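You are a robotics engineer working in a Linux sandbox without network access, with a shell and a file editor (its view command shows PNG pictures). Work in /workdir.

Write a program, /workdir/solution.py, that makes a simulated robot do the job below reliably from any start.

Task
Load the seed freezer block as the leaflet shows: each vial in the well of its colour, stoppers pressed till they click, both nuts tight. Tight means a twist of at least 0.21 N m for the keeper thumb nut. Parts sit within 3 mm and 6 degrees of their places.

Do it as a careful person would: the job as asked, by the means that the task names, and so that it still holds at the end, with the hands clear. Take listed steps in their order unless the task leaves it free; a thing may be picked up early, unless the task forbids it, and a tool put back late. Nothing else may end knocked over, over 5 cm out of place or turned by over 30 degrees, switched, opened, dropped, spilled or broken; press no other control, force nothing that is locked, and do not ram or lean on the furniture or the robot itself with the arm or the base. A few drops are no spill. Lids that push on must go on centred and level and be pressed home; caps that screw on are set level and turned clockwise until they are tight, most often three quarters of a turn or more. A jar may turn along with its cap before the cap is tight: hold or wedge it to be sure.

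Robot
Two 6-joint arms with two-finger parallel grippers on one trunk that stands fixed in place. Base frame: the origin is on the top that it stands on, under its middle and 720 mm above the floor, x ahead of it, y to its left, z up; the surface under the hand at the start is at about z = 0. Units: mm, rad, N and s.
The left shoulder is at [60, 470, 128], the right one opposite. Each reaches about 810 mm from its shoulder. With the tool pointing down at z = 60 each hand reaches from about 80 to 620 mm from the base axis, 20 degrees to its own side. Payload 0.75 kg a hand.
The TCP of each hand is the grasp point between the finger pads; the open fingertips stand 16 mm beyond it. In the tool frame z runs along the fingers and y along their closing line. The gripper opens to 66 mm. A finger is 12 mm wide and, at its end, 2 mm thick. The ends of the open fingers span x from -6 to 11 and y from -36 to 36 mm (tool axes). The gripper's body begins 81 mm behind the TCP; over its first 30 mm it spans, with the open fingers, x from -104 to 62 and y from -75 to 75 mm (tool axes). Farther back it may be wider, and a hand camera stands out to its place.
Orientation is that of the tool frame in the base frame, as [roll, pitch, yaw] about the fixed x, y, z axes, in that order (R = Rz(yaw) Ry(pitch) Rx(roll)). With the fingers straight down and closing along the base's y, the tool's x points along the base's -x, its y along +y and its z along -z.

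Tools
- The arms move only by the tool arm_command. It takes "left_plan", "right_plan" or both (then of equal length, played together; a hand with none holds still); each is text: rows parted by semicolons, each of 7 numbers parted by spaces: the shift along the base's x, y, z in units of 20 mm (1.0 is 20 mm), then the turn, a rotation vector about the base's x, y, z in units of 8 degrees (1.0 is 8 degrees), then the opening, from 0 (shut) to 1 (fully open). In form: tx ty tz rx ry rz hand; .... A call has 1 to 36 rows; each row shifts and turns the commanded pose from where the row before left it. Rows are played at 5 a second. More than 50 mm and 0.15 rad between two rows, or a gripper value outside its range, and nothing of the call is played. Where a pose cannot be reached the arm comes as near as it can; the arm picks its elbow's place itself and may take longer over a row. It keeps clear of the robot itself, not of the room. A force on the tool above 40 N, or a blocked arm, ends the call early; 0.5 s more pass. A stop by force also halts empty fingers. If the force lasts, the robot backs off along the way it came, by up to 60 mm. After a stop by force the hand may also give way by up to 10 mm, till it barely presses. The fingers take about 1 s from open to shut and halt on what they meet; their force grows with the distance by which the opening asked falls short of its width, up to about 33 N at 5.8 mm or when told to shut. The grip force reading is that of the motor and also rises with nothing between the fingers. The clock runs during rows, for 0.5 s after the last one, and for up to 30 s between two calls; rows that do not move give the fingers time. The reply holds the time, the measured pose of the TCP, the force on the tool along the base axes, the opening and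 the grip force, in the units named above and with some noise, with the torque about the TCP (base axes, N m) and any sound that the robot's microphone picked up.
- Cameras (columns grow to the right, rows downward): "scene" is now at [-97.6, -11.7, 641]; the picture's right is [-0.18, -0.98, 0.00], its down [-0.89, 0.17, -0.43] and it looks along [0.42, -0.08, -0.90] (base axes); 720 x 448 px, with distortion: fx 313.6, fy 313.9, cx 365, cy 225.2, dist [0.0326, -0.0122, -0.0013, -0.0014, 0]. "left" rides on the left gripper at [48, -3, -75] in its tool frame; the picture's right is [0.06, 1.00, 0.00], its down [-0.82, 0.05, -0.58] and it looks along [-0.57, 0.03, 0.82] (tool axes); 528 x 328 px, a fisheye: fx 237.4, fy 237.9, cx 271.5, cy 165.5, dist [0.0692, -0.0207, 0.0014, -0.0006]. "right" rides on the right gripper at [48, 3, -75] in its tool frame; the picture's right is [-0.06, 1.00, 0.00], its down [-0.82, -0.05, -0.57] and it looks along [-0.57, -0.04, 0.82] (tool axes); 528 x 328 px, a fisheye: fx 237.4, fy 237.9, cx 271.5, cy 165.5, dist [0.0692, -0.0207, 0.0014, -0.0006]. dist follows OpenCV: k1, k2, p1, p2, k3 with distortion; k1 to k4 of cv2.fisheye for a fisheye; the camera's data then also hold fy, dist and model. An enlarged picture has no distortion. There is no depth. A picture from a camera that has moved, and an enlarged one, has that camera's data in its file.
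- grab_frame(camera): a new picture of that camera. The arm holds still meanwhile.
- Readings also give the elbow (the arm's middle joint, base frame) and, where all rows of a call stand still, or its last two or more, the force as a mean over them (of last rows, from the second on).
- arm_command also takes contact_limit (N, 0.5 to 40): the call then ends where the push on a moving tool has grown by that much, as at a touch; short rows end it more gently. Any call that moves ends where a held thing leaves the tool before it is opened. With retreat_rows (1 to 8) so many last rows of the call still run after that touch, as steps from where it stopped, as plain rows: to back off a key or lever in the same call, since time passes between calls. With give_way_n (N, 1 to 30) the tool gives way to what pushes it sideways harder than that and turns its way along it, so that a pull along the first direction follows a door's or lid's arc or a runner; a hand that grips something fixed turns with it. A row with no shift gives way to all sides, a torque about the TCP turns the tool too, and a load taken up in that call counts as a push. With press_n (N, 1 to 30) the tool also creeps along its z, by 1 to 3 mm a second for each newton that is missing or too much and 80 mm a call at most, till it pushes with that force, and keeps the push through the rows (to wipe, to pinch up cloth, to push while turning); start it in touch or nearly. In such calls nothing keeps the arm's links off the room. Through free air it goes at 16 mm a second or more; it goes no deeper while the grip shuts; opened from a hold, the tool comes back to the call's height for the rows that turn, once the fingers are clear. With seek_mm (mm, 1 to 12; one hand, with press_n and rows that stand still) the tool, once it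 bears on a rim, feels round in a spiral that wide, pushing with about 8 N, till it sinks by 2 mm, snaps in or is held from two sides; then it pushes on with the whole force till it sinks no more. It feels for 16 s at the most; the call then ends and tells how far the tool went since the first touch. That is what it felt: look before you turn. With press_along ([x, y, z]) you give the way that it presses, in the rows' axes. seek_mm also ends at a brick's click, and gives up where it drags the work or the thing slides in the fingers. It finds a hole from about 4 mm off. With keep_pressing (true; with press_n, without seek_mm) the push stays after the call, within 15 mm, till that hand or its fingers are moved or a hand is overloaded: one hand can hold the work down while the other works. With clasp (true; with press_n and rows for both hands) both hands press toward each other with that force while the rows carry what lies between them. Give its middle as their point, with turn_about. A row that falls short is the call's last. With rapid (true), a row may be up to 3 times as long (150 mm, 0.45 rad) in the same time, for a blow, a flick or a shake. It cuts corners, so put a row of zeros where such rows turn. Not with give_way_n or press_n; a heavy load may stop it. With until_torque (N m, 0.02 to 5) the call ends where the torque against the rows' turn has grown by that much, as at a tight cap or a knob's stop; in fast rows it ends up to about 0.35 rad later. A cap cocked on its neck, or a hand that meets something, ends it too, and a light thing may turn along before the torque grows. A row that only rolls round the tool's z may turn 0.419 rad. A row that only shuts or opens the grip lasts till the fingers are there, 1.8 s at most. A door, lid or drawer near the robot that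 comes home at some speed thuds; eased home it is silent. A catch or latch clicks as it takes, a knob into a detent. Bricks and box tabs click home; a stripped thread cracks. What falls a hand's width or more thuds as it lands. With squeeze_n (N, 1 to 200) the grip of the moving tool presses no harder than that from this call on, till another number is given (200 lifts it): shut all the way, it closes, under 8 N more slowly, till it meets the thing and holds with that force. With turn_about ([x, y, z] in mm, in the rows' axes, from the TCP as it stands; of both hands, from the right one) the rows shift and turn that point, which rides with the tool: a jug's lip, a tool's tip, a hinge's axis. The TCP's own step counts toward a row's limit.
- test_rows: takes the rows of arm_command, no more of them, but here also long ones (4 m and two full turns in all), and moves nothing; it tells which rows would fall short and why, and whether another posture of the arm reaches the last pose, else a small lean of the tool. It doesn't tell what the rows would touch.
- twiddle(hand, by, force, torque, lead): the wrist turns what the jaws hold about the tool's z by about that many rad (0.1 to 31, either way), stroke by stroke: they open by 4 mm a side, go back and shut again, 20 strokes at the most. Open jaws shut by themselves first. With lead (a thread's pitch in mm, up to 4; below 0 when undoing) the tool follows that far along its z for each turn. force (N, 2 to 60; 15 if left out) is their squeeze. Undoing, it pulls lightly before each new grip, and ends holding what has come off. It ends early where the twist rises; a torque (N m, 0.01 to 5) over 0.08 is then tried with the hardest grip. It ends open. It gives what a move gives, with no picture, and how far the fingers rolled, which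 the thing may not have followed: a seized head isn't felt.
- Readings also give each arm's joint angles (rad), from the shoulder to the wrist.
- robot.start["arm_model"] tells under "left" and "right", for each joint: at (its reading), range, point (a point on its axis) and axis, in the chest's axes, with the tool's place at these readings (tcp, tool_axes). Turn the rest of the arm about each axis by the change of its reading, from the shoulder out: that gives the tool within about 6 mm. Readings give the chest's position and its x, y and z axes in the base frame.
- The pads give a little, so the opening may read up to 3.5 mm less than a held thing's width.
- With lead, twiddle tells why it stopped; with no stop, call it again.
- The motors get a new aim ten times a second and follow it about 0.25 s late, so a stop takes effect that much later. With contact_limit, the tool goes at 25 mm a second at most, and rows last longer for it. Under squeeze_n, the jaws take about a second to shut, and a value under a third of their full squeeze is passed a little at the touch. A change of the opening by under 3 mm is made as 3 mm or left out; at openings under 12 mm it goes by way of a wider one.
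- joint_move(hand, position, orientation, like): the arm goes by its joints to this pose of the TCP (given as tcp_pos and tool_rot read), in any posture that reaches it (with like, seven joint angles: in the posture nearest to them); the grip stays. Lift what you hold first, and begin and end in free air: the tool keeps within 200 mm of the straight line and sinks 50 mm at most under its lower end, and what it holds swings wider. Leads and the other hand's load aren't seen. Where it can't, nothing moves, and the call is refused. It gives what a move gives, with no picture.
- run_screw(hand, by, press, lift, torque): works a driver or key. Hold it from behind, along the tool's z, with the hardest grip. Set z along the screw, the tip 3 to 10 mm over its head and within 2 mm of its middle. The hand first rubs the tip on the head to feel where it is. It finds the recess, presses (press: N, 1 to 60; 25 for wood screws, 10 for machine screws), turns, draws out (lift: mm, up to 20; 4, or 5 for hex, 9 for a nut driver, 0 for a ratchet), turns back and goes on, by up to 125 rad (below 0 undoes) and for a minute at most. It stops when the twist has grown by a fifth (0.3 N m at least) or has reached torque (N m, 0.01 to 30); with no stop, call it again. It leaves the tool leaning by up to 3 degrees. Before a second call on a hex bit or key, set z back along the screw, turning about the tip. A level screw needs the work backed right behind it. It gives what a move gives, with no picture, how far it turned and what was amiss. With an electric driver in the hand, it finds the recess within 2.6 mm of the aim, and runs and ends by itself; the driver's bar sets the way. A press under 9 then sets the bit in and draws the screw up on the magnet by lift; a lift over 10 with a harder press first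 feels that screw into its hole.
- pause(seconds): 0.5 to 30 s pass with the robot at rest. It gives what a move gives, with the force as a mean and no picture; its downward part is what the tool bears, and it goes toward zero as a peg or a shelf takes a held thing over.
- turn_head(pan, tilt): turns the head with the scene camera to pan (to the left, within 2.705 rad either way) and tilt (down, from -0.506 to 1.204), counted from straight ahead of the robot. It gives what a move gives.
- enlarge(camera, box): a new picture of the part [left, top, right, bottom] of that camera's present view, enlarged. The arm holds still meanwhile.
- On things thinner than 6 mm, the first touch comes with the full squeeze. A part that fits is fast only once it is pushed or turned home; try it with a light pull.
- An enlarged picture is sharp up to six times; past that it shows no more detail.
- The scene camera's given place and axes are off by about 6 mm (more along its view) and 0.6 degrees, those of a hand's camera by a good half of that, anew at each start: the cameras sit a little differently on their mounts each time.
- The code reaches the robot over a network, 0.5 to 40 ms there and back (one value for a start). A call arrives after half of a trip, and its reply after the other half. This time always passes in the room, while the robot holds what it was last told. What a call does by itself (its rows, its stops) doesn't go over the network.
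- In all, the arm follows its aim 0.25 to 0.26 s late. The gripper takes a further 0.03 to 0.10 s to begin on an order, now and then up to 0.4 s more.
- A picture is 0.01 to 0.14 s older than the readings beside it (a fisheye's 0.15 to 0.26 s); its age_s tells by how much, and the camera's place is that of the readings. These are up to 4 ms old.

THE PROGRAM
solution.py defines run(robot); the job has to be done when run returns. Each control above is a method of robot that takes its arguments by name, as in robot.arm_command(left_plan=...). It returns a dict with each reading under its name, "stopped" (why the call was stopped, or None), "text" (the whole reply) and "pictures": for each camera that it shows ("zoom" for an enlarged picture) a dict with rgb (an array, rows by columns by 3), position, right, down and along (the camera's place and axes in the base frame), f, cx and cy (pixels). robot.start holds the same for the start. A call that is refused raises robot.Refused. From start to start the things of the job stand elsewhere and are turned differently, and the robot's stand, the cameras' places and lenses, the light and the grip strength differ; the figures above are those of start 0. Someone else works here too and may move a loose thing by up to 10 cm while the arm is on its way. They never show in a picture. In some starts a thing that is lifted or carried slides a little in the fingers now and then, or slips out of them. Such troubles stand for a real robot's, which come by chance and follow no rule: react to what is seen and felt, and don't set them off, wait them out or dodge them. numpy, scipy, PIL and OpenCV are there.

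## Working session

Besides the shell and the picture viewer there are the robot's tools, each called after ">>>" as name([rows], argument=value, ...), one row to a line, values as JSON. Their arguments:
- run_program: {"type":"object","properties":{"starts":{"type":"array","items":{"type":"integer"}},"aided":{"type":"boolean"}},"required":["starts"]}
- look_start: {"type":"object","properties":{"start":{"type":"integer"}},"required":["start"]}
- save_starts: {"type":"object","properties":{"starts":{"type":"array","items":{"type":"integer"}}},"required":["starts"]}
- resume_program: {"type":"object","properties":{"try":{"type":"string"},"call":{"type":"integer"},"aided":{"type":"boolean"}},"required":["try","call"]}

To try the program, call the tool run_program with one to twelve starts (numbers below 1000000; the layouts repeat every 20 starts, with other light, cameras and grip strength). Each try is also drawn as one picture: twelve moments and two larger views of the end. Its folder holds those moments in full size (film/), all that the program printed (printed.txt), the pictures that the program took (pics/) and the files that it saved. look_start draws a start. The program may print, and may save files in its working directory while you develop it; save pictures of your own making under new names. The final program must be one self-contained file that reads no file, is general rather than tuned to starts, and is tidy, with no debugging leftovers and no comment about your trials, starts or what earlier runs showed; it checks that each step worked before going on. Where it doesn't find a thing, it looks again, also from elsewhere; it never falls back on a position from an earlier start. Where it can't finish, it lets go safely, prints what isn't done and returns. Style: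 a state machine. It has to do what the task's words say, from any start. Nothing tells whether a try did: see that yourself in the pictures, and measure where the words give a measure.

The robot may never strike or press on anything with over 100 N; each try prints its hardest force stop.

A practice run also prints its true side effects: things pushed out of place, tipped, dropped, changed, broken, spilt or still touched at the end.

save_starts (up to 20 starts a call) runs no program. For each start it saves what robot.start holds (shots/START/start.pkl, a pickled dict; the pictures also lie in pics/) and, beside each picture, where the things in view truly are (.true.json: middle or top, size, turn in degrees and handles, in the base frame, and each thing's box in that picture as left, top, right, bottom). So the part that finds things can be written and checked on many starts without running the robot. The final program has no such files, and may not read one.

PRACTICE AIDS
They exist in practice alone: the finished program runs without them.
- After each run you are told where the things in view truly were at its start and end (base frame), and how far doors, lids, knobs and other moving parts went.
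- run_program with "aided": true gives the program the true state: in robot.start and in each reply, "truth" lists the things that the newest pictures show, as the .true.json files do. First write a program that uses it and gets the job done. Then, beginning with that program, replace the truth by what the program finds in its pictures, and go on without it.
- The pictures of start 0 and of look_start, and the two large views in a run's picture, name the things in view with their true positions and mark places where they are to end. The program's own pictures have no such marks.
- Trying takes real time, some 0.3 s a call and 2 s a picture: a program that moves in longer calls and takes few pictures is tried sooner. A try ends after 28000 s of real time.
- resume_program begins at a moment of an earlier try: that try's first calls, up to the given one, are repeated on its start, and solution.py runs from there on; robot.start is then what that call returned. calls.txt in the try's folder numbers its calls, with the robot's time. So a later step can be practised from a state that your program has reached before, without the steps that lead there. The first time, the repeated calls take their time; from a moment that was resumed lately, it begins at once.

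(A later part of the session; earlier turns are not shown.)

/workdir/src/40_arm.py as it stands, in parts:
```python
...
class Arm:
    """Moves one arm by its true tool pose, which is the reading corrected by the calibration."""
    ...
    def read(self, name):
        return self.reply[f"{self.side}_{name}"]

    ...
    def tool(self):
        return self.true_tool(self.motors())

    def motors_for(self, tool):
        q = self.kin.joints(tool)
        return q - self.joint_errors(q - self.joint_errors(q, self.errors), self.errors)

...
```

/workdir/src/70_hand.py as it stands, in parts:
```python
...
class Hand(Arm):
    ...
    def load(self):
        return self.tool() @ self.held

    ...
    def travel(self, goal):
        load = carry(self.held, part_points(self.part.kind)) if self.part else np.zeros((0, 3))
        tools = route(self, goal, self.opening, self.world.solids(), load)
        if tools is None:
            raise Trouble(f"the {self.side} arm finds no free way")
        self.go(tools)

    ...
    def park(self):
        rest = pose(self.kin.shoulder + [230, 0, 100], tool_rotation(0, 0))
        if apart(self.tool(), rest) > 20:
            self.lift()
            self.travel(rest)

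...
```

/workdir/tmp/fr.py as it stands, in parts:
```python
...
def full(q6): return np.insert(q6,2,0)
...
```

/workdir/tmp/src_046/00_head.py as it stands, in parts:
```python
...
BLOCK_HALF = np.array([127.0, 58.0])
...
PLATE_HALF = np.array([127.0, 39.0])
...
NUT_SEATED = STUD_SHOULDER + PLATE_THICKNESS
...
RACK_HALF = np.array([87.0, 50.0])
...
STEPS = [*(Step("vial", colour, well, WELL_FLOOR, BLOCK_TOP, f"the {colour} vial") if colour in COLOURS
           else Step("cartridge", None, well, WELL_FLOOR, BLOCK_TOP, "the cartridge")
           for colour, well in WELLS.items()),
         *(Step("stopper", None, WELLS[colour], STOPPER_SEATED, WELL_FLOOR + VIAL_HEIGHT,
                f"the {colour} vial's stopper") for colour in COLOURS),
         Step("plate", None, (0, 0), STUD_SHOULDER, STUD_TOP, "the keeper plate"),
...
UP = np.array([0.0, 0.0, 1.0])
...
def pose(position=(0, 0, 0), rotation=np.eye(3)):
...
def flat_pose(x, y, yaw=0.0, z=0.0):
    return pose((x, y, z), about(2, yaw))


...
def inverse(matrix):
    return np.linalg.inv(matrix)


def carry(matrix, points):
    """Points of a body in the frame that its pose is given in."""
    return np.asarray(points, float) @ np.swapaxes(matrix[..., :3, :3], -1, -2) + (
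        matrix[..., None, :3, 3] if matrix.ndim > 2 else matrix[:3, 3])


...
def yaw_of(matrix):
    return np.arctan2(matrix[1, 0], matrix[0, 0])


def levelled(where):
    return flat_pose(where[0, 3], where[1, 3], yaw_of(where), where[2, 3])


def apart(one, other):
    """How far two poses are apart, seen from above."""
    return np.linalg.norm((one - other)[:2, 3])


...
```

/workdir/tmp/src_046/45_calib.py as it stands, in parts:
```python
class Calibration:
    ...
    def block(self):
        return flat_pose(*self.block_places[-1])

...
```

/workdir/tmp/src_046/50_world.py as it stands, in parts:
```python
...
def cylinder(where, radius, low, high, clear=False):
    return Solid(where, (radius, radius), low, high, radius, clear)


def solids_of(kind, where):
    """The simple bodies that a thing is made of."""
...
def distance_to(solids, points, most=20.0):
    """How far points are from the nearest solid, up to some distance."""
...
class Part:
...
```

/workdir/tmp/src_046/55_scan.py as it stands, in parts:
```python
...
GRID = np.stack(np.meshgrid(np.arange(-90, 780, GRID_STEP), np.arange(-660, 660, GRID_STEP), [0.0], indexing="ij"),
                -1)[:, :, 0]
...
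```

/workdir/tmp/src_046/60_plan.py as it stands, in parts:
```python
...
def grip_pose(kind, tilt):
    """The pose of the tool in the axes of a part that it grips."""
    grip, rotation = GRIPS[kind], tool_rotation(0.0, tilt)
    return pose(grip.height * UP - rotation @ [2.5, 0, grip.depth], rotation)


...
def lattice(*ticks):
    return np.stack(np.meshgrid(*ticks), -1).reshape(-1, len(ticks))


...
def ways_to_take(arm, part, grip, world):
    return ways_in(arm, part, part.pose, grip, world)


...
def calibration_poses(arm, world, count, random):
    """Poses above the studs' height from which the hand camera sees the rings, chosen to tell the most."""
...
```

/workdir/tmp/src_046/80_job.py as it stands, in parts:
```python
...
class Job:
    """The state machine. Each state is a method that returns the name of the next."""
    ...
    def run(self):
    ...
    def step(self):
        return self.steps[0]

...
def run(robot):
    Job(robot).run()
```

```bash
cd /workdir && cat src/70_hand.py src/40_arm.py
```

```text
# ---------------------------------------------------------------- the hands

def between_pads(where):
    """The pose (tool axes) that flat pads give to a part near it; the part's y is their closing line."""
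    across, up = np.array([0.0, 1.0, 0.0]), unit(where[:3, 2] * [1, 0, 1])
    return pose(where[:3, 3] * [1, 0, 1], np.column_stack([np.cross(across, up), across, up]))


class Hand(Arm):
    """An arm that finds its way among the things, and sees and holds parts."""

    def __init__(self, robot, side):
        super().__init__(robot, side)
        self.world = None
        self.part = None        # what it holds
        self.held = None        # the pose of that in the tool's axes
        self.block = None       # the block's pose as this hand saw it last

    def load(self):
        return self.tool() @ self.held

    def aim_at(self, target):
        """The tool pose that has the held part at a pose, turned about its axis as it is now."""
        yaw = yaw_of(inverse(target) @ self.load())
        if self.part.kind == "plate":
            yaw = np.pi * np.round(yaw / np.pi)
        return target @ flat_pose(0, 0, yaw) @ inverse(self.held)

    def cheapest(self, tools, costs):
        """Of some poses, the best for the hand as it stands."""
        if costs.min() > TOO_COSTLY:
            raise Trouble(f"the {self.side} hand has no room")
        return tools[np.argmin(costs + 0.1 * np.abs(self.kin.joints(tools)[:, 5] - self.motors()[5]))]

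    # motion

    def travel(self, goal):
        load = carry(self.held, part_points(self.part.kind)) if self.part else np.zeros((0, 3))
        tools = route(self, goal, self.opening, self.world.solids(), load)
        if tools is None:
            raise Trouble(f"the {self.side} arm finds no free way")
        self.go(tools)

    def go_above(self, tool, rise):
        """Goes up or down over a pose, slowly where it is near."""
        ends = np.sqrt(np.maximum([self.tool()[2, 3] - tool[2, 3], rise], 0) + 4)
        rises = np.linspace(*ends, int(abs(ends[1] - ends[0]) / 1.1) + 2)[1:] ** 2 - 4
        self.go(raised(self, tool, rises))

    def lift(self):
        tool = self.tool()
        lowest = carry(self.load(), part_points(self.part.kind))[:, 2].min() if self.part else tool[2, 3] - 20
        if lowest < CARRY_HEIGHT - 8:
            self.go_above(tool, CARRY_HEIGHT - lowest)

    def park(self):
        rest = pose(self.kin.shoulder + [230, 0, 100], tool_rotation(0, 0))
        if apart(self.tool(), rest) > 20:
            self.lift()
            self.travel(rest)

    # holding

    def grips(self, kind):
        """Whether the fingers are shut on something of a part's width."""
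        return self.opening == 0 and abs(self.read("grip_width") - GRIPS[kind].width) < 3

    def holds_well(self):
        x, _, z = carry(self.held, GRIPS[self.part.kind].height * UP)
        return abs(x - 2.5) < 5 and 2 < z < 13.5

    def shut_on(self, part):
        self.open_to(0)
        if not self.grips(part.kind):
            raise Trouble(f"the fingers have missed the {part.name}")
        self.part, self.held = part, between_pads(inverse(self.tool()) @ part.pose)

    def let_go(self):
        if self.part:
            self.part.pose = levelled(self.load())
        self.open_to(GRIPS[self.part.kind].opening if self.part else max(self.opening, 40))
        self.part = self.held = None

    def bring_over(self, target):
        """Carries the held part to above a pose. Returns the tool's pose at that."""
        self.lift()
        goal = self.cheapest(*ways_to_put(self, self.part, target, inverse(self.held), self.world))
        self.travel(raised(self, goal, CARRY_HEIGHT - target[2, 3]))
        self.sight_load()
        return goal

    def bear_down(self, target):
        """Lowers the held part till it rests at a pose."""
        for force in (1.5, 3.5, 6):
            self.move(self.aim_at(shifted(target, -UP)), 3, push=-force * UP)
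            if self.load()[2, 3] < target[2, 3] + 1.3:
                break
        self.ease()

    def set_down(self, spot):
        """Puts the held part on the table, as far as the fingertips leave room for that."""
        part, tips = self.part, carry(self.aim_at(spot), finger_points(0))[:, 2].min()
        self.go_above(self.aim_at(spot), 8 - min(tips, 0))
        self.bear_down(shifted(spot, max(-1.5, 2 - tips) * UP))
        self.let_go()
        part.pose[2, 3] = 0
        self.world.loose.append(part)
        self.lift()

    def put_aside(self):
        """Sets the held part down on the nearest free spot."""
        here, part = self.load()[:3, 3], self.part
        spots = free_spots(part, self.world, lambda places: np.linalg.norm(places - here, axis=1))
        for spot in islice(spots, 60):
            if ways_to_put(self, part, spot, inverse(self.held), self.world)[1].min() < 6:
                self.bring_over(spot)
                return self.set_down(spot)
        raise Trouble(f"there is no free spot for the {part.name}")

    # sight

    def scan(self, place, reach):
        """Looks for loose parts around a place."""
        view = self.look(place * [1, 1, 0] + box_hull((reach, reach), 0, 70))
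        self.world.update(Scan(view, self.world, place, reach))

    def find(self, part, reach, rises=(0,)):
        """Where exactly a part stands that is expected at its pose, or so much higher; None if it isn't there."""
        points = carry(part.pose, part_points(part.kind))
        view = self.look(np.vstack([points + shift for shift in box_hull((reach + 6, reach + 6), -3, 6 + max(rises))]),
                         self.world.solids(without=[part]))
        spread = [reach, reach, 1.5, 0.005, 0.005, 0.04 if part.kind == "plate" else 0.001]
        fit = best_fit(view, OUTLINES[part.name], part.pose, reach, spread, variants=pose(np.outer(rises, UP)))
        loose_cap = part.kind in CAPS and part.pose[2, 3] < BLOCK_TOP
        if loose_cap and kind_of_cap(view, Part(part.kind, fit.pose)) != part.kind:
            return None
        return levelled(fit.pose) if fit.share > 0.45 and fit.count > 30 else None

    def sight_load(self):
        """Measures how the part lies between the fingers, in which it may have slid and turned."""
        kind, where = self.part.kind, self.tool() @ between_pads(self.held)
        if not self.grips(kind):
            raise Trouble(f"the {self.part.name} has slipped out of the fingers")
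        points = carry(where, part_points(kind))
        view = self.look(np.vstack([points + shift for shift in box_hull((12, 12), -12, 12)]), self.world.solids())
        pivot, plane = pose(GRIPS[kind].height * UP), self.tool()[:3, [0, 2]].T
        spread = [0.6 + 0.05 * GRIPS[kind].height, 0.8, 3, 0.015, 0.05, 0.015 if kind == "plate" else 0.001]
        for reach, turns, least in ((5, (0, -0.06, 0.06), 0.55), (12, np.linspace(-0.3, 0.3, 7), 0.45)):
            variants = pivot @ pose(rotation=about(1, turns)) @ inverse(pivot)
            fit = best_fit(view, OUTLINES[self.part.name], where, reach, spread, plane, variants)
            if fit.share > least:
                self.held = inverse(self.tool()) @ fit.pose
                return
        raise Trouble(f"the {self.part.name} isn't seen in the hand")

    def lifts(self, vial):
        """Whether a seated vial has come up with the held stopper."""
        poses = self.world.block @ vial.pose, self.load() @ pose((WELL_FLOOR - STOPPER_SEATED) * UP)
        view = self.look(carry(poses[0], box_hull((22, 22), 15, 80)),
                         self.world.solids(without=[vial]) + solids_of("stopper", self.load()))
        down, up = (fit_outline(view, OUTLINES[vial.name], where, where, [0.7, 0.7, 0.7, 0.01, 0.01, 0.001], 4)
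                    for where in poses)
        return up.merit > down.merit

    def sight_block(self, outline, reach, spread):
        block = self.world.block
        solids = self.world.solids(without=["block"]) + (solids_of(self.part.kind, self.load()) if self.part else [])
        view = self.look(carry(block, box_hull(BLOCK_HALF + reach, BLOCK_TOP, BLOCK_TOP + 20)), solids)
        return view, best_fit(view, outline, block, reach, spread)

    def find_block(self):
        """Measures the block's pose from where the hand is."""
        for reach in (4, 25):
            _, fit = self.sight_block(block_outline, reach, [reach, reach, 0.6, 0.004, 0.004, 0.004 * reach])
            if fit.share > 0.55 and fit.count > 40:
                self.block = fit.pose
                self.world.places["block"] = flat_pose(*fit.pose[:2, 3], yaw_of(fit.pose))
                return
        raise Trouble("the block isn't where it was")

    def find_stud(self, stud):
        """Tells the block's place by a stud, as the plate hides the rings. The held nut is moved out of the view."""
        tool, where = self.tool(), self.world.block @ flat_pose(*stud)
        eye, nut, away = (tool @ self.mount)[:3, 3], carry(self.load(), 5 * UP), unit(tool[:3, 0] * [-1, -1, 0])
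        shadow = eye + (nut - eye) * (eye[2] - STUD_TOP) / (eye[2] - nut[2])
        self.move(raised(self, shifted(tool, max(0, 28 - (shadow - where[:3, 3]) @ away) * away), 0))
        view = self.look(carry(where, box_hull((24, 24), STUD_SHOULDER, STUD_TOP)), solids_of("nut", self.load()))
        fit = best_fit(view, stud_outline, where, 12, [12, 12, 0.5, 0.001, 0.001, 0.001])
        if fit.share < 0.55:
            raise Trouble("the stud isn't where it was")
        self.world.drag_block(stud, fit.pose)
        self.block = self.world.block


# ---------------------------------------------------------------- the arms

FULL_OPENING = 66.0
# Cuts through a finger, in the tool's axes: z, least x, greatest x, thickness.
FINGER_SECTIONS = np.array([(16.0, -4.0, 9.0, 2.5), (-42.0, -18.0, 22.0, 27.0), (-70.0, -18.0, 22.0, 27.0)])

# The joints are springs with dry friction, which grows with the weight that they bear.
STIFFNESS = np.array([150.0, 140.0, 215.0, 40.0, 90.0, 18.0])    # N m / rad
FRICTION = np.array([0.38, 1.2, 1.3, 0.085, 0.33, 0.04])          # N m
FRICTION_SHARE = np.array([0.0, 0.15, 0.0, 0.0, 0.0, 0.0])
UNDERRATED = np.array([0.0, 0.08, 0.0, 0.0, 0.0, 0.0])           # of the weight, what shows in the readings
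SAG = np.array([0.0, 0.0028, 0.0016, 0.0, 0.0, 0.0])             # rad / N m of weight


def finger_hulls(width):
    """The corners of the two fingers, in the tool's axes."""
    return [np.array([(x, side * (width / 2 + y), z) for z, back, front, thick in FINGER_SECTIONS
                      for x in (back, front) for y in (0, thick)]) for side in (-1, 1)]


class Arm:
    """Moves one arm by its true tool pose, which is the reading corrected by the calibration."""

    # Calibration: joint offsets (6), give of the joints under their load (6), camera mount (6).
    USUAL = np.r_[np.zeros(9), 0.004, 0.0055, np.zeros(7)]
    SPREAD = np.array([0.012, 0.012, 0.015, 0.035, 0.035, 0.035,
                       1e-5, 0.001, 0.002, 0.004, 0.004, 1e-5,
                       2.5, 2.5, 2.5, 0.006, 0.006, 0.006])

    def __init__(self, robot, side):
        self.robot, self.side, self.reply = robot, side, robot.start
        self.kin = Kinematics(robot.start["arm_model"][side], robot.start["chest position"])
        self.lens = robot.start["pictures"][side]
        self.mount = inverse(self.reading()) @ camera_pose(self.lens)
        self.errors = self.USUAL.copy()
        self.opening = min(self.read("grip_width"), FULL_OPENING)
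        self.sounds = ""
        self.feel_aim()

    # readings

    def read(self, name):
        return self.reply[f"{self.side}_{name}"]

    def reading(self):
        return pose(self.read("tcp_pos"), Rotation.from_euler("xyz", self.read("tool_rot")).as_matrix())

    def motors(self):
        return self.kin.joints(self.reading())

    def motor_torques(self):
        """What the motors give beyond holding the arm's weight."""
        q = self.motors()
        wrist = self.kin.links(q)[1]
        return (UNDERRATED * self.kin.weight_torques(q) - self.kin.axes(q)[0] @ self.read("torque")
                - self.kin.torques(q, wrist, np.array(self.read("wrist_force"))))

    # calibration

    def joint_errors(self, q, errors):
        return errors[:6] + errors[6:12] * self.kin.weight_torques(q)

    def true_tool(self, motors):
        return self.kin.tool(motors + self.joint_errors(motors, self.errors))

    def true_camera(self, motors, errors):
        return self.kin.tool(motors + self.joint_errors(motors, errors)) @ self.mount @ small_pose(errors[12:])

    def camera_mount(self):
        return self.mount @ small_pose(self.errors[12:])

    def tool(self):
        return self.true_tool(self.motors())

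    def motors_for(self, tool):
        q = self.kin.joints(tool)
        return q - self.joint_errors(q - self.joint_errors(q, self.errors), self.errors)

    # pictures

    def look(self, points, solids=()):
        """An enlarged picture of some points, which the solids may hide."""
        tool = self.tool()
        camera = tool @ self.camera_mount()
        picture = self.robot.enlarge(camera=self.side, box=box_around(self.lens, carry(inverse(camera), points)))
        return HandView(picture["pictures"]["zoom"], camera, tool, self.read("grip_width"), solids)

    # motion

    def call(self, control, **arguments):
        self.reply = getattr(self.robot, control)(**arguments)
        self.sounds += str(self.reply.get("heard") or "")
        return self.reply["stopped"]

    def friction(self, q):
        return FRICTION + FRICTION_SHARE * np.abs(self.kin.weight_torques(q))

    def command(self, q, torques):
        """The commanded joint angles with which the motors give these torques at these angles."""
        return q + torques / STIFFNESS - SAG * self.kin.weight_torques(q)

    def drag(self):
        """The part of the springs' torques that friction can bear; the motors' readings tell it roughly."""
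        q, felt = self.motors(), self.motor_torques()
        springs = np.clip((self.aim - self.command(q, 0)) * STIFFNESS, felt - FRICTION, felt + FRICTION)
        return np.clip(springs, -self.friction(q), self.friction(q))

    def feel_aim(self):
        """Tells the command from the motors' torques, after the robot has set it by itself."""
        self.aim = self.command(self.motors(), self.motor_torques())

    def play(self, commands, **options):
        """Plays commanded joint angles, one set a row. Returns why it was stopped, if it was."""
        rows, last = [], self.kin.tool(self.aim)
        for tool in self.kin.tool(np.array(commands)):
            step = np.r_[tool[:3, 3] - last[:3, 3], turn_vector(tool[:3, :3] @ last[:3, :3].T)]
            parts = int(max(np.linalg.norm(step[:3]) / 49, np.linalg.norm(step[3:]) / 0.145)) + 1
            row = np.r_[step[:3] / parts / 20, np.degrees(step[3:]) / parts / 8, self.opening / FULL_OPENING]
            rows += [" ".join(f"{v:.5f}" for v in row)] * parts
            last = tool
        for first in range(0, len(rows), 36):
            stopped = self.call("arm_command", **{f"{self.side}_plan": "; ".join(rows[first:first + 36])}, **options)
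            if stopped:
                self.feel_aim()
                return stopped
        self.aim = np.array(commands[-1])
        return None

    def follow(self, tools, push=None, **options):
        """Goes through poses, leading each joint by as much as its friction holds it back.

        Without push the way is free. With it, the tool may bear on something, with these
        forces (one for all poses, or one for each).
        """
        tools, q, drag, commands = np.array(tools), self.motors(), self.drag(), []
        forces = np.broadcast_to(0.0 if push is None else push, (len(tools), 3))
        for goal, tool, force in zip(self.motors_for(tools), tools, forces):
            drag = np.clip(drag + 8 * STIFFNESS * (goal - q), -self.friction(goal), self.friction(goal))
            commands.append(self.command(goal, drag + self.kin.torques(goal, tool[:3, 3], force)))
            q = goal
        stopped = self.play(commands + commands[-1:], **options)
        if push is None and not stopped:
            self.aim = self.command(self.motors(), self.drag())
        return stopped

    def go(self, tools, **options):
        """Follows poses to their end."""
        stopped = self.follow(tools, **options)
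        if stopped:
            raise Trouble(f"the {self.side} arm was {stopped.split(';')[0]}")
        if np.linalg.norm((self.tool() - tools[-1])[:3, 3]) > 25:
            raise Trouble(f"the {self.side} arm has fallen short")

    def move(self, goal, step=8.0, **options):
        self.go(line(self.tool(), goal, step), **options)

    def settle(self, goal, sideways=0.5, upright=1.5, point=(0, 0, 0), tries=5):
        """Brings a point of the tool to where it is at the goal."""
        for _ in range(tries):
            miss = carry(self.tool(), point) - carry(goal, point)
            if np.linalg.norm(miss[:2]) < sideways and abs(miss[2]) < upright:
                break
            self.move(goal)

    def press(self, tool, force):
        """Bears down with a force, from a pose in touch. The joints' friction is taken to resist it."""
        q = self.motors_for(tool)
        torques = self.kin.torques(q, tool[:3, 3], -force * UP)
        return self.play([self.command(q, torques + self.friction(q) * np.tanh(torques / self.friction(q) / 2))] * 3)

    def ease(self):
        """Stops pushing."""
        self.follow([self.tool()], push=0 * UP)

    def open_to(self, width):
        """Keeps the command, while the fingers go to an opening."""
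        self.opening = float(np.clip(width, 0, FULL_OPENING))
        row = f"0 0 0 0 0 0 {self.opening / FULL_OPENING:.4f}"
        self.call("arm_command", **{f"{self.side}_plan": f"{row}; {row}"})
```

```bash
cd /workdir && cat dev/t8.py dev/t46.py dev/lib.py; sed -n 100,134p src/50_world.py
```

```text
exec(open('/workdir/dev/sv.py').read())
import time
def load_world(n):
    d=pickle.load(open('/workdir/shots/%d/start.pkl'%(n%20),'rb')); r=R(); r.start=d; arms=[Arm(r,s) for s in('left','right')]; w=World(arms)
    w.table,w.places,L=pickle.load(open('/workdir/tmp/world_%d.pkl'%n,'rb')); w.loose=[Part(k,flat_pose(*P[:2,3],yaw_of(P),P[2,3]),c) for k,P,c in L]; return arms,w
def tilt_of(g): return np.arctan2(g[0,2],-g[2,2])
def info(a,tools,costs,width,solids):
    T=tools[costs.argmin()]; q=a.kin.joints(T); return T,'c%.1f e%.2f cl%.0f'%(costs.min(),q[2],clearance(a,T[None],width,solids)[0])
if __name__=='__main__':
  for n in [int(a) for a in sys.argv[1:]] or sorted(surveys()):
    arms,w=load_world(n); t0=time.time(); out=[]; steps=list(STEPS)
    print('==',n,'calib',[len(calibration_poses(a,w,8,np.random.default_rng(0))) for a in arms])
    while steps:
        st=steps[0]; seat=w.block@st.seat; part=w.nearest(st.name,seat[:3,3])[0]; pl=plan_clearing(arms,steps,w) or plan_step(arms,part,seat,w); part=pl.part
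        if pl.hand is None: print('  NO PLAN',st.words,part.middle); w.loose.remove(part); steps.pop(0); continue
        a=pl.hand; tgt=seat if pl.spot is None else pl.spot; so=w.solids(without=[part]); g=GRIPS[part.kind]
        T1,i1=info(a,*ways_to_take(a,part,pl.grip,w),g.opening,so); T2,i2=info(a,*ways_to_put(a,part,tgt,pl.grip,w),g.opening,so)
        H1=raised(a,T1,CARRY_HEIGHT-part.pose[2,3]); H2=raised(a,T2,CARRY_HEIGHT-tgt[2,3]); a.tool=lambda H1=H1:H1
        rt=route(a,H2,g.width,so,carry(inverse(pl.grip),part_points(part.kind)))
        if pl.cost>7 or pl.spot is not None or rt is None: print('  %-28s %s %.1f tilt %.2f take %s put %s'%(st.words,a.side,pl.cost,tilt_of(pl.grip),i1,i2),part.middle[:2].round(),'' if pl.spot is None else 'RELAY %s'%pl.spot[:2,3],'NO ROUTE' if rt is None else '')
        if pl.spot is not None: part.pose=pl.spot; continue
        if st.kind=='nut':
            part.pose=seat; h,T=plan_stroke(arms,part,w); G=inverse(seat)@T; tools,c=ways_in(h,part,seat,G,w); print('  stroke',h.side,'tilt %.2f'%np.arccos(-T[2,2]),'len %.1f'%(np.cumprod(c<6).sum()*.131))
        w.loose.remove(part); w.seated.append(Part(st.kind,st.home,st.colour)); steps.pop(0)
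    print('  %.0fs'%(time.time()-t0))
exec(open('/workdir/dev/lib.py').read())
W=[pickle.load(open(f,'rb')) for f in sorted(glob.glob('/workdir/tmp/world_*.pkl'),key=lambda f:int(f.split('_')[1][:-4])%20)]
im=np.full((900,1400,3),255,np.uint8); px=lambda p:(int(700-p[1]),int(800-p[0]))
col={'vial':(255,0,0),'cartridge':(255,150,0),'stopper':(0,0,255),'nut':(0,170,0),'plate':(150,0,150),'block':(0,0,0),'rack':(160,120,60),'leaflet':(130,130,130)}
mins=[]
for tb,pl,L in W:
    for k,P in list(pl.items())+[(k,P) for k,P,c in L if k=='plate']:
        h={'block':BLOCK_HALF,'rack':RACK_HALF,'plate':PLATE_HALF,'leaflet':(1,212)}[k]
        cv2.polylines(im,[np.array([px(p) for p in carry(P,box_corners(h,0))])],True,col[k],1)
    for k,P,c in L:
        if k!='plate': cv2.circle(im,px(P[:3,3]),5,col[k],-1)
    R_=[P[:3,3]*[1,1,0]+3*UP for k,P,c in L if k!='plate']; D=np.linalg.norm(np.array(R_)[:,None]-R_,axis=-1)+999*np.eye(len(R_))
    pt=[P for k,P,c in L if k=='plate'][0]; B=pl['block']
    d=lambda k,P:distance_to(solids_of(k,P),np.array(R_),300).min()
    bp=carry(B,lattice(np.linspace(-127,127,20),np.linspace(-58,58,10),[3.]))
    reach=[min(np.hypot(p[0]-60,abs(p[1])-470),999) for p in R_]
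    print('B',B[:2,3].round(),round(np.degrees(yaw_of(B))),'leaf',pl['leaflet'][:2,3].round(),'gap %.0f'%distance_to(solids_of('leaflet',pl['leaflet']),bp,400).min(),'| part-part %.0f blk %.0f plate %.0f leaf %.0f rack %.0f'%(D.min(),d('block',B),d('plate',pt),d('leaflet',pl['leaflet']),d('rack',pl['rack'])),'| pole %.0f reach %.0f..%.0f'%(min(np.hypot(*p[:2]) for p in R_),min(reach),max(reach)),'studs',[round(np.hypot(p[0]-60,abs(p[1])-470)) for p in carry(B,[(*s,0) for s in STUDS])],'pl-blk %.0f'%distance_to(solids_of('plate',pt),bp,400).min())
for s in(470,-470): cv2.circle(im,px((60,s)),105,(0,0,0),2); cv2.circle(im,px((60,s)),650,(200,200,200),1)
cv2.circle(im,px((0,0)),55,(0,0,0),2); save('a',im)
import sys,pickle,glob,json
exec(''.join(open(f).read() for f in sorted(glob.glob(__import__('os').environ.get('SRC','/workdir/src')+'/*.py'))))
np.set_printoptions(precision=2, suppress=True, linewidth=190)
class R: pass
def load(run):
    r=R(); r.start=pickle.load(open(run+'/start.pkl','rb')); return r,pickle.load(open(run+'/calls.pkl','rb'))
def picture(path):
    p=json.load(open(path.replace('.png','.json'))); p['rgb']=cv2.imread(path)[...,::-1].copy(); return p
def draw(view,pts,img,col=(255,0,0),k=1):
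    for u in view.pixels(pts): cv2.circle(img,tuple(int(x) for x in ((u+.5)*k-.5)*16),8,col,-1,cv2.LINE_AA,4)
def save(name,img): cv2.imwrite('/workdir/tmp/'+name+'.png',np.clip(img,0,255).astype(np.uint8)[...,::-1])
def sheet(imgs,cols):
    h=max(i.shape[0] for i in imgs); w=max(i.shape[1] for i in imgs); rows=(len(imgs)+cols-1)//cols
    S=np.zeros((h*rows,w*cols,3),np.uint8)
    for n,i in enumerate(imgs): S[n//cols*h:n//cols*h+i.shape[0],n%cols*w:n%cols*w+i.shape[1]]=np.clip(i,0,255)
    return S
def lean_of(m): return np.arccos(np.clip(m[2,2],-1,1))
def wrap(a): return (a+np.pi)%(2*np.pi)-np.pi

    @property
    def block(self):
        return self.places["block"]

    def drag_block(self, stud, where):
        """Takes the block to have slid so that a stud is at a pose, while its far end has lagged behind."""
        x, y, _ = (where[:3, 3] - carry(self.block, (-stud[0], 0, 0))) * np.sign(stud[0])
        self.places["block"] = flat_pose(*where[:2, 3], np.arctan2(y, x)) @ flat_pose(-stud[0], 0)

    def solids(self, without=()):
        """All obstacles but for some places, given by name, and some parts."""
        things = ([(kind, where) for kind, where in self.places.items() if kind not in without]
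                  + [(part.kind, part.pose) for part in self.loose if part not in without]
                  + [(part.kind, self.block @ part.pose) for part in self.seated if part not in without])
        return self.robot_solids + [solid for thing in things for solid in solids_of(*thing)]

    def nearest(self, name, place):
        """The loose parts of a name, the nearest first."""
        parts = [part for part in self.loose if part.name == name]
        return sorted(parts, key=lambda part: np.linalg.norm(part.middle - place))

    def update(self, scan):
        """Takes in what a picture shows. A known part stays unless its place is plainly empty."""
        known = [part for part in self.loose if not scan.bare(part)]
        self.loose = list(known)
        for new in scan.parts():
            old = next((part for part in known if apart(part.pose, new.pose) < 20), None)
            stock = sum(step.name == new.name for step in STEPS)
            if old and old.name == new.name:
                old.pose = new.pose
            elif old in self.loose and {old.kind, new.kind} == set(CAPS):
                self.loose[self.loose.index(old)] = new
            elif not old and sum(part.name == new.name for part in known + self.seated) < stock:
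                self.loose.append(new)
```

```bash
cd /workdir && cat dev/sv.py | head -30; python3 dev/t46.py | cut -c1-200
```

```text
exec(open('/workdir/dev/lib.py').read())
def surveys():
    return {int(f.split('start')[1].split('/')[0]):f for f in sorted(glob.glob('/workdir/runs/02[123]_start*/survey.pkl'))}
def survey_view(n):
    d=pickle.load(open(surveys()[n],'rb')); m=mosaic(d['full'],d['tiles']); return View(m,camera_pose(m)),d
def topview(v,z,step=2.,x=(-100,820),y=(-720,720)):
    X,Y=np.meshgrid(np.arange(x[1],x[0],-step),np.arange(y[1],y[0],-step),indexing='ij')
    return v.colours(np.stack([X,Y,0*X+z],-1))
B [317. -83.] 109 leaf [633. -44.] gap 227 | part-part 54 blk 67 plate 81 leaf 70 rack 38 | pole 240 reach 150..666 studs [406, 499] pl-blk 219
B [292.  41.] -79 leaf [519.  56.] gap 137 | part-part 47 blk 68 plate 38 leaf 59 rack 40 | pole 139 reach 160..548 studs [382, 474] pl-blk 20
B [379. 124.] 174 leaf [622.   6.] gap 110 | part-part 61 blk 65 plate 58 leaf 38 rack 50 | pole 156 reach 210..635 studs [560, 394] pl-blk 137
B [352. -22.] -90 leaf [584. -36.] gap 166 | part-part 50 blk 38 plate 132 leaf 57 rack 42 | pole 171 reach 157..617 studs [479, 445] pl-blk 238
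B [375.  76.] 172 leaf [613.  59.] gap 102 | part-part 52 blk 39 plate 129 leaf 38 rack 64 | pole 152 reach 221..643 studs [591, 430] pl-blk 281
B [381. -54.] -92 leaf [626. -24.] gap 175 | part-part 49 blk 42 plate 168 leaf 50 rack 38 | pole 145 reach 234..685 studs [525, 439] pl-blk 144
B [383. -37.] -90 leaf [607.  30.] gap 157 | part-part 47 blk 40 plate 69 leaf 58 rack 29 | pole 214 reach 216..667 studs [510, 455] pl-blk 152
B [430. -28.] -62 leaf [618. -36.] gap 83 | part-part 51 blk 65 plate 144 leaf 159 rack 41 | pole 163 reach 208..480 studs [510, 544] pl-blk 214
B [189. -10.] 114 leaf [635. -82.] gap 340 | part-part 49 blk 78 plate 67 leaf 82 rack 23 | pole 249 reach 218..628 studs [398, 387] pl-blk 184
B [370.  89.] -81 leaf [635. 204.] gap 192 | part-part 67 blk 54 plate 37 leaf 50 rack 34 | pole 193 reach 206..645 studs [398, 555] pl-blk 106
B [407. -38.] 92 leaf [530. -77.] gap 60 | part-part 46 blk 46 plate 53 leaf 126 rack 80 | pole 107 reach 126..517 studs [475, 524] pl-blk 157
B [390. -29.] -92 leaf [594. -17.] gap 136 | part-part 51 blk 43 plate 119 leaf 56 rack -3 | pole 224 reach 198..647 studs [511, 463] pl-blk 208
B [378. -23.] -96 leaf [610.  37.] gap 161 | part-part 52 blk 52 plate 51 leaf 67 rack 47 | pole 148 reach 181..634 studs [504, 454] pl-blk 68
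B [312.  41.] -86 leaf [573.  87.] gap 204 | part-part 50 blk 44 plate 49 leaf 54 rack 52 | pole 99 reach 213..634 studs [400, 476] pl-blk 223
B [344.  10.] -13 leaf [587.  90.] gap 104 | part-part 62 blk 50 plate 95 leaf 113 rack 44 | pole 167 reach 144..504 studs [469, 601] pl-blk 38
B [375. -22.] 0 leaf [589.  26.] gap 84 | part-part 46 blk 33 plate 70 leaf 45 rack 61 | pole 138 reach 248..580 studs [492, 619] pl-blk 167
B [164.   9.] -91 leaf [554.  87.] gap 323 | part-part 45 blk 86 plate 38 leaf 65 rack 31 | pole 327 reach 170..531 studs [365, 381] pl-blk 210
B [263.  54.] -94 leaf [590.  28.] gap 262 | part-part 52 blk 66 plate 127 leaf 102 rack -3 | pole 99 reach 155..599 studs [370, 456] pl-blk 189
B [150. -29.] -84 leaf [537. -23.] gap 312 | part-part 54 blk 59 plate 49 leaf 60 rack 37 | pole 250 reach 138..595 studs [395, 345] pl-blk 168
B [330. 130.] -90 leaf [595. 107.] gap 203 | part-part 58 blk 33 plate 114 leaf 47 rack 58 | pole 106 reach 128..616 studs [353, 527] pl-blk 66
```

```bash
cd /workdir && cat > dev/t47.py <<'EOF'
# synthetic layouts through the real state machine, with perfect motion and sight
exec(open('/workdir/dev/t8.py').read().split("if __name__")[0])
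import io,contextlib
NS=[int(f.split('_')[-1][:-4]) for f in sorted(glob.glob('/workdir/tmp/world_*.pkl'))]
ALL=[pickle.load(open('/workdir/tmp/world_%d.pkl'%n,'rb')) for n in NS]
def outline_pts(kind,P):
    h={'block':BLOCK_HALF,'rack':RACK_HALF,'plate':PLATE_HALF}[kind]
    return carry(P,lattice(np.linspace(-1,1,20)*h[0],np.linspace(-1,1,10)*h[1],[3.]))
def layout(seed):
    r=np.random.default_rng(seed); i=r.integers(len(NS)); table=ALL[i][0]
    inside=ndimage.binary_erosion(table,iterations=8); G=GRID[inside][::7]
    from scipy.spatial import cKDTree
    tree=cKDTree(G[:,:2]); on=lambda pts:tree.query(np.reshape(pts,(-1,3))[:,:2])[0].max()<12
    def jit(P,s,a): return flat_pose(*(P[:2,3]+r.normal(0,s,2)),yaw_of(P)+r.normal(0,a))
    pick=lambda:ALL[r.integers(len(ALL))]
    bases=[cylinder(flat_pose(60,s),107,0,50) for s in(470,-470)]+[cylinder(pose(),55,0,50)]
    leaf=jit(ALL[i][1]['leaflet'],10,.02)
    for _ in range(2000):
        B=jit(pick()[1]['block'],25,.1)
        if r.random()<.3: B=flat_pose(*B[:2,3],r.uniform(-np.pi,np.pi))
        p=outline_pts('block',B)
        if distance_to(solids_of('leaflet',leaf),p,400).min()<50 or distance_to(bases,p,400).min()<30: continue
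        K=jit(pick()[1]['rack'],25,.1); k=outline_pts('rack',K)
        if distance_to(solids_of('leaflet',leaf)+solids_of('block',B)+bases,k,400).min()<25 or not on(k): continue
        T=jit([P for kk,P,c in pick()[2] if kk=='plate'][0],25,.15); t=outline_pts('plate',T)
        if distance_to(solids_of('leaflet',leaf)+solids_of('block',B)+solids_of('rack',K)+bases,t,400).min()<20 or not on(t): continue
        break
    else: return layout(seed+100000)
    so=solids_of('leaflet',leaf)+solids_of('block',B)+solids_of('plate',T); L=[Part('plate',T)]
    for st in STEPS:
        if st.kind=='plate': continue
        pool=[P for w in ALL for kk,P,c in w[2] if kk==st.kind and P[2,3]<3]
        for _ in range(3000):
            P=jit(pool[r.integers(len(pool))],25,1); p=P[:3,3]+3*UP
            if (distance_to(so,p,300)>34 and distance_to(solids_of('rack',K),p,300)>24 and distance_to(bases[:2],p,300)>19 and np.hypot(*p[:2])>98 and on(p)
                and np.hypot(p[0]-60,abs(p[1])-470)<690 and all(apart(P,o.pose)>45 for o in L[1:])): break
        L.append(Part(st.kind,P,st.colour))
    return NS[i],table,dict(block=B,rack=K,leaflet=leaf),L
class MH(Hand):
    at=None; least=99; log=[]
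    def reading(self): return Arm.reading(self) if self.at is None else self.at
    def follow(self,tools,push=None,**o):
        tools=np.array(tools); q=self.motors_for(tools); self.at=self.kin.tool(q[-1]); MH.rows+=len(tools)
        if 'until_torque' in o:
            job.nut=getattr(job,'nut',0)+len(tools)*.131
            if job.nut>33: job.nut=0; self.held=inverse(self.tool())@job.world.block@job.step.home; return 'stop'
    def motor_torques(self): return np.full(6,.5)
    def press(self,t,f): self.sounds+='snap'
    def open_to(self,w): self.opening=float(w)
    def grips(self,k): return self.opening==0
    def scan(self,*a): pass
    def find(self,part,reach,rises=(0,)): return levelled(part.pose)
    def sight_load(self): pass
    def find_block(self): self.block=self.world.block
    def find_stud(self,s): self.block=self.world.block
class Ref(Exception): pass
def sim(seed):
    global job,Hand
    n,table,places,L=layout(seed); r=R(); r.Refused=Ref; r.start=pickle.load(open('/workdir/shots/%d/start.pkl'%(n%20),'rb'))
    H=Hand; Hand=MH; job=Job(r); Hand=H; w=job.world; MH.rows=0; w.drag_block=lambda *a:None
    w.table,w.places,w.loose=table,places,L
    def ready():
        job.park()
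        for h in job.hands:
            for t in calibration_poses(h,w,8,job.random): h.travel(t)
            h.park()
        job.calibrated=True; return 'choose'
    job.get_ready=ready; job.survey=lambda p:job.park(); job.moves=0
    sd=job.set_down
    def set_down():
        job.moves+=1
        if job.moves>40: raise RuntimeError('endless')
        return sd()
    job.set_down=set_down
    f=io.StringIO()
    with contextlib.redirect_stdout(f):
        try: job.run()
        except RuntimeError as e: print(e,job.step.words)
    return job,f.getvalue()
if __name__=='__main__':
    import itertools
    seeds=range(*map(int,sys.argv[1:])) if len(sys.argv)>2 else [int(sys.argv[1])]
    for s in seeds:
        t0=time.time(); job,out=sim(s); B=job.world.block
        print('==',s,'OK' if not job.steps else 'FAIL','B',B[:2,3].round(),round(np.degrees(yaw_of(B))),'relays',job.moves,'rows',MH.rows,'%.0fs'%(time.time()-t0))
        for k,g in itertools.groupby(out.splitlines()):
            if 'loaded' not in k: print('     ',len(list(g)),'x',k[:110])
        sys.stdout.flush()
EOF
time python3 dev/t47.py 0 3
```

```text
== 0 FAIL B [159. -22.] -95 relays 0 rows 4347 16s
      1 x While fitting the first nut: neither hand has room to turn the nut
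      3 x While fitting the first nut: the nut doesn't run down
      1 x Not done: the first nut, the second nut
== 1 OK B [187.  20.] -94 relays 0 rows 3209 8s
== 2 FAIL B [174.  -7.] 109 relays 0 rows 5206 17s
      1 x While fitting the second nut: neither hand has room to turn the nut
      3 x While fitting the second nut: the nut doesn't run down
      1 x Not done: the second nut
real	0m41.035s
user	0m39.113s
sys	0m0.564s
```

```bash
cd /workdir && cat > dev/t48.py <<'EOF'
exec(open('/workdir/dev/t47.py').read().split("if __name__=='__main__':\n    import")[0])
ps=plan_stroke
def plan_stroke(hands,nut,world):
    try:
        h,T=ps(hands,nut,world); print(h.side,nut.pose[:3,3],'tilt',np.arccos(-T[2,2]).round(2),file=sys.stderr); return h,T
    except Trouble:
        print('FAIL',nut.pose[:3,3],file=sys.stderr)
        for hand in hands:
            for t in (0,.15,-.15,.3): print(hand.side,t,ways_to_take(hand,nut,grip_pose('nut',t),world)[1].round(0),file=sys.stderr)
        raise SystemExit
sim(int(sys.argv[1]))
EOF
python3 dev/t48.py 0 2>&1 | cut -c1-250
```

```text
left [168.67  89.39  93.3 ] tilt 0.0
left [168.67  89.39  92.45] tilt 0.0
left [168.67  89.39  91.6 ] tilt 0.0
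left [168.67  89.39  90.74] tilt 0.0
left [168.67  89.39  89.89] tilt 0.0
left [168.67  89.39  89.03] tilt 0.0
left [168.67  89.39  89.49] tilt 0.0
left [168.67  89.39  88.62] tilt 0.0
left [168.67  89.39  87.74] tilt 0.0
left [168.67  89.39  86.87] tilt 0.0
left [168.67  89.39  85.99] tilt 0.0
FAIL [168.67  89.39  85.12]
left 0 [ 8. inf inf inf inf inf  8.  8.  8.  8.  8.  8.  7.  7.  7.  7.  7.  7.  7.  7.  7.  7.  7.  7.  7.  7.  7.  7.  7.  7.  7.  7.  7.  7.  7.  7.  7.  7.  7.  7.  7.  7.  7.  8.  8.  8.  8.
  8.]
left 0.15 [inf inf inf inf inf inf inf 11. 11. 11. 11. 11. 11. 11. 11. 11. 11. 11. 11. 11. 11. 11. 11. 11. 11. 11. 11. 11. 11. 11. 11. 11. 11. 11. 11. 11. 11. 11. 11. 11. 11. 11. 11. 11. 11. 11. 11.
 11.]
left -0.15 [11. inf inf inf inf inf 11. 11. 11. 11. 11. 11. 11. 11. 11. 11. 11. 11. 10. 10. 10. 10. 10. 10. 10. 10. 10. 10. 10. 10. 10. 10. 10. 10. 10. 10. 10. 11. 11. 11. 11. 11. 11. 11. 11. 11. 11.
 11.]
left 0.3 [inf inf inf inf inf inf inf 15. 15. 15. 15. 15. 15. 15. 15. 15. 15. 15. 15. 15. 15. 15. 15. 15. 14. 14. 14. 14. 14. 14. 14. 15. 15. 15. 15. 15. 15. 15. 15. 15. 15. 15. 15. 15. 15. 15. 15.
 15.]
right 0 [inf inf inf inf inf inf inf inf inf inf inf inf inf inf inf inf inf inf inf inf inf inf inf inf inf inf inf inf inf inf inf inf inf inf inf inf inf inf inf inf inf inf inf inf inf inf inf
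 inf]
right 0.15 [14. 13. 13. 13. 13. 13. 12. 12. 13. 13. 13. 13. 14. 14. 15. inf inf inf inf inf inf inf inf inf inf inf inf inf inf inf inf inf inf inf inf inf inf inf inf inf inf inf inf inf inf inf inf
 15.]
right -0.15 [inf inf inf inf inf inf inf inf inf inf inf inf inf inf inf inf inf inf inf inf inf inf 15. 14. 13. 13. 13. 12. inf inf inf inf inf inf 12. 13. 13. 13. 14. 15. inf inf inf inf inf inf inf
 inf]
right 0.3 [15. 15. 15. 15. 15. 14. 14. 14. 14. 15. 15. 15. 15. 15. 16. 17. 18. inf inf inf inf inf inf inf inf inf inf inf inf inf inf inf inf inf inf inf inf inf inf inf inf inf inf inf inf 18. 17.
 16.]
```

```bash
cd /workdir && python3 - <<'EOF'
s=open('dev/t47.py').read()
a=s.index("        tools=np.array(tools); q=self.motors_for"); b=s.index("    def motor_torques")
s=s[:a]+'''        tools=np.array(tools); stop=None
        if 'until_torque' in o:
            low=np.flatnonzero((tools@self.held)[:,2,3]<NUT_SEATED)
            if len(low): tools=tools[:low[0]+1]; stop='stop'
        q=self.motors_for(tools); self.at=self.kin.tool(q[-1]); MH.rows+=len(tools); return stop
'''+s[b:]
open('dev/t47.py','w').write(s)
EOF
export OMP_NUM_THREADS=1 OPENBLAS_NUM_THREADS=1
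(timeout 560 python3 dev/t47.py 0 60 > tmp/syn_a.txt 2>&1 &) ; timeout 560 python3 dev/t47.py 60 120 > tmp/syn_b.txt 2>&1; sleep 5; cat tmp/syn_a.txt tmp/syn_b.txt | grep -c OK;  cat tmp/syn_a.txt tmp/syn_b.txt | grep -v "OK.*relays 0"
```

```text
114
== 3 OK B [362.  98.] 53 relays 1 rows 2959 9s
== 5 OK B [386.  93.] 169 relays 1 rows 2943 11s
== 6 OK B [434. -55.] -67 relays 2 rows 3123 11s
== 11 OK B [372. 111.] 161 relays 1 rows 2980 9s
== 14 OK B [381. -42.] -97 relays 1 rows 3067 8s
== 19 OK B [361. -26.] -10 relays 1 rows 3113 13s
== 21 OK B [411. -80.] -85 relays 4 rows 3289 11s
== 22 OK B [353. -65.] -7 relays 1 rows 3087 12s
== 23 OK B [361. -30.] -16 relays 1 rows 3067 12s
== 28 OK B [355.  57.] 173 relays 1 rows 3219 12s
== 30 OK B [400.  21.] -36 relays 2 rows 3146 12s
== 32 OK B [336. -68.] -80 relays 1 rows 3027 10s
== 36 OK B [393. -69.] -109 relays 3 rows 3218 11s
== 38 OK B [ 339. -134.] 105 relays 3 rows 3284 12s
== 39 OK B [348.   5.] -99 relays 1 rows 2942 9s
== 40 OK B [349.  50.] 170 relays 1 rows 3090 12s
== 48 OK B [355. -55.] -96 relays 1 rows 2938 10s
== 53 OK B [397. -58.] -94 relays 4 rows 3442 9s
== 55 OK B [403. -21.] -7 relays 1 rows 3188 13s
== 56 OK B [384. 113.] 176 relays 3 rows 3363 12s
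== 62 OK B [327. -53.] -69 relays 2 rows 3186 10s
== 63 OK B [405.  56.] 113 relays 2 rows 3339 12s
== 66 OK B [382. -15.] -1 relays 1 rows 3211 18s
== 67 OK B [389.   9.] -9 relays 1 rows 3199 11s
== 72 OK B [393. -33.] -87 relays 1 rows 2963 8s
== 73 OK B [383. -71.] 3 relays 3 rows 3380 14s
== 76 OK B [374.  65.] -3 relays 1 rows 2978 11s
== 80 OK B [386.  59.] 177 relays 1 rows 3113 10s
== 82 OK B [342. -79.] -93 relays 1 rows 2968 9s
== 84 OK B [ 360. -122.] 107 relays 3 rows 3349 10s
== 85 OK B [315. -73.] 111 relays 1 rows 3156 10s
== 88 OK B [397. -15.] 97 relays 1 rows 3054 10s
== 89 OK B [394. -29.] 89 relays 1 rows 3023 9s
== 91 OK B [405. -34.] -94 relays 1 rows 3036 10s
== 93 OK B [306. -98.] -117 relays 1 rows 3167 12s
== 97 OK B [298. 107.] -54 relays 1 rows 2806 10s
== 99 OK B [380. -44.] 73 relays 1 rows 2967 10s
== 103 OK B [405. -62.] -100 relays 4 rows 3428 12s
== 105 OK B [266. -99.] 101 relays 1 rows 2988 11s
== 106 OK B [366. -50.] 77 relays 2 rows 3058 12s
== 109 OK B [327. -48.] 112 relays 1 rows 3013 8s
== 114 OK B [300. -93.] 110 relays 1 rows 3049 11s
== 115 OK B [389. -10.] -92 relays 1 rows 2990 9s
== 116 OK B [334. -43.] 1 relays 1 rows 3026 12s
```

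```bash
cd /workdir && grep -c == tmp/syn_a.txt tmp/syn_b.txt; grep -h FAIL tmp/syn_?.txt; echo; grep -H "While fitting" runs/03[1-9]_*/printed.txt runs/04*_*/printed.txt | sed 's/.*runs.//; s/printed.txt:While fitting//' | awk -F: '{print $NF}' | sed -E 's/(purple|orange|pink|red|blue|yellow|green) //' | sort | uniq -c | sort -rn | head -30; echo; grep -H "slipped\|missed" runs/0[34]*_*/printed.txt | head -20; ls -d runs/03[1-9]_* runs/04*_* | wc -l
```

```text
tmp/syn_a.txt:57
tmp/syn_b.txt:57

     26  the stopper isn't where it was
     10  the nut sits badly
     10  the left arm was stopped by a force
     10  neither hand can move the plate
      9  the right arm has fallen short
      8  the fingers don't get round the nut
      8  no nut is to be seen
      6  the block isn't where it was
      5  the force on the tool passed its limit at 40 N (the readings are from after the stop); the commanded pose is now the measuone
      3  the right arm was stopped by a force
      3  the nut isn't where it was
      3  the left arm has fallen short
      2  the stopper doesn't go in
      2  the stopper doesn't click
      2  the nut doesn't go in
      2  no vial is to be seen
      2  no cartridge is to be seen
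      1  the vial isn't where it was
      1  the vial isn't on its seat
      1  the stopper doesn't go back down
      1  the right arm finds no free way
      1  the nut isn't on its seat
      1  the cartridge sits badly
      1  the cartridge isn't where it was

103
```

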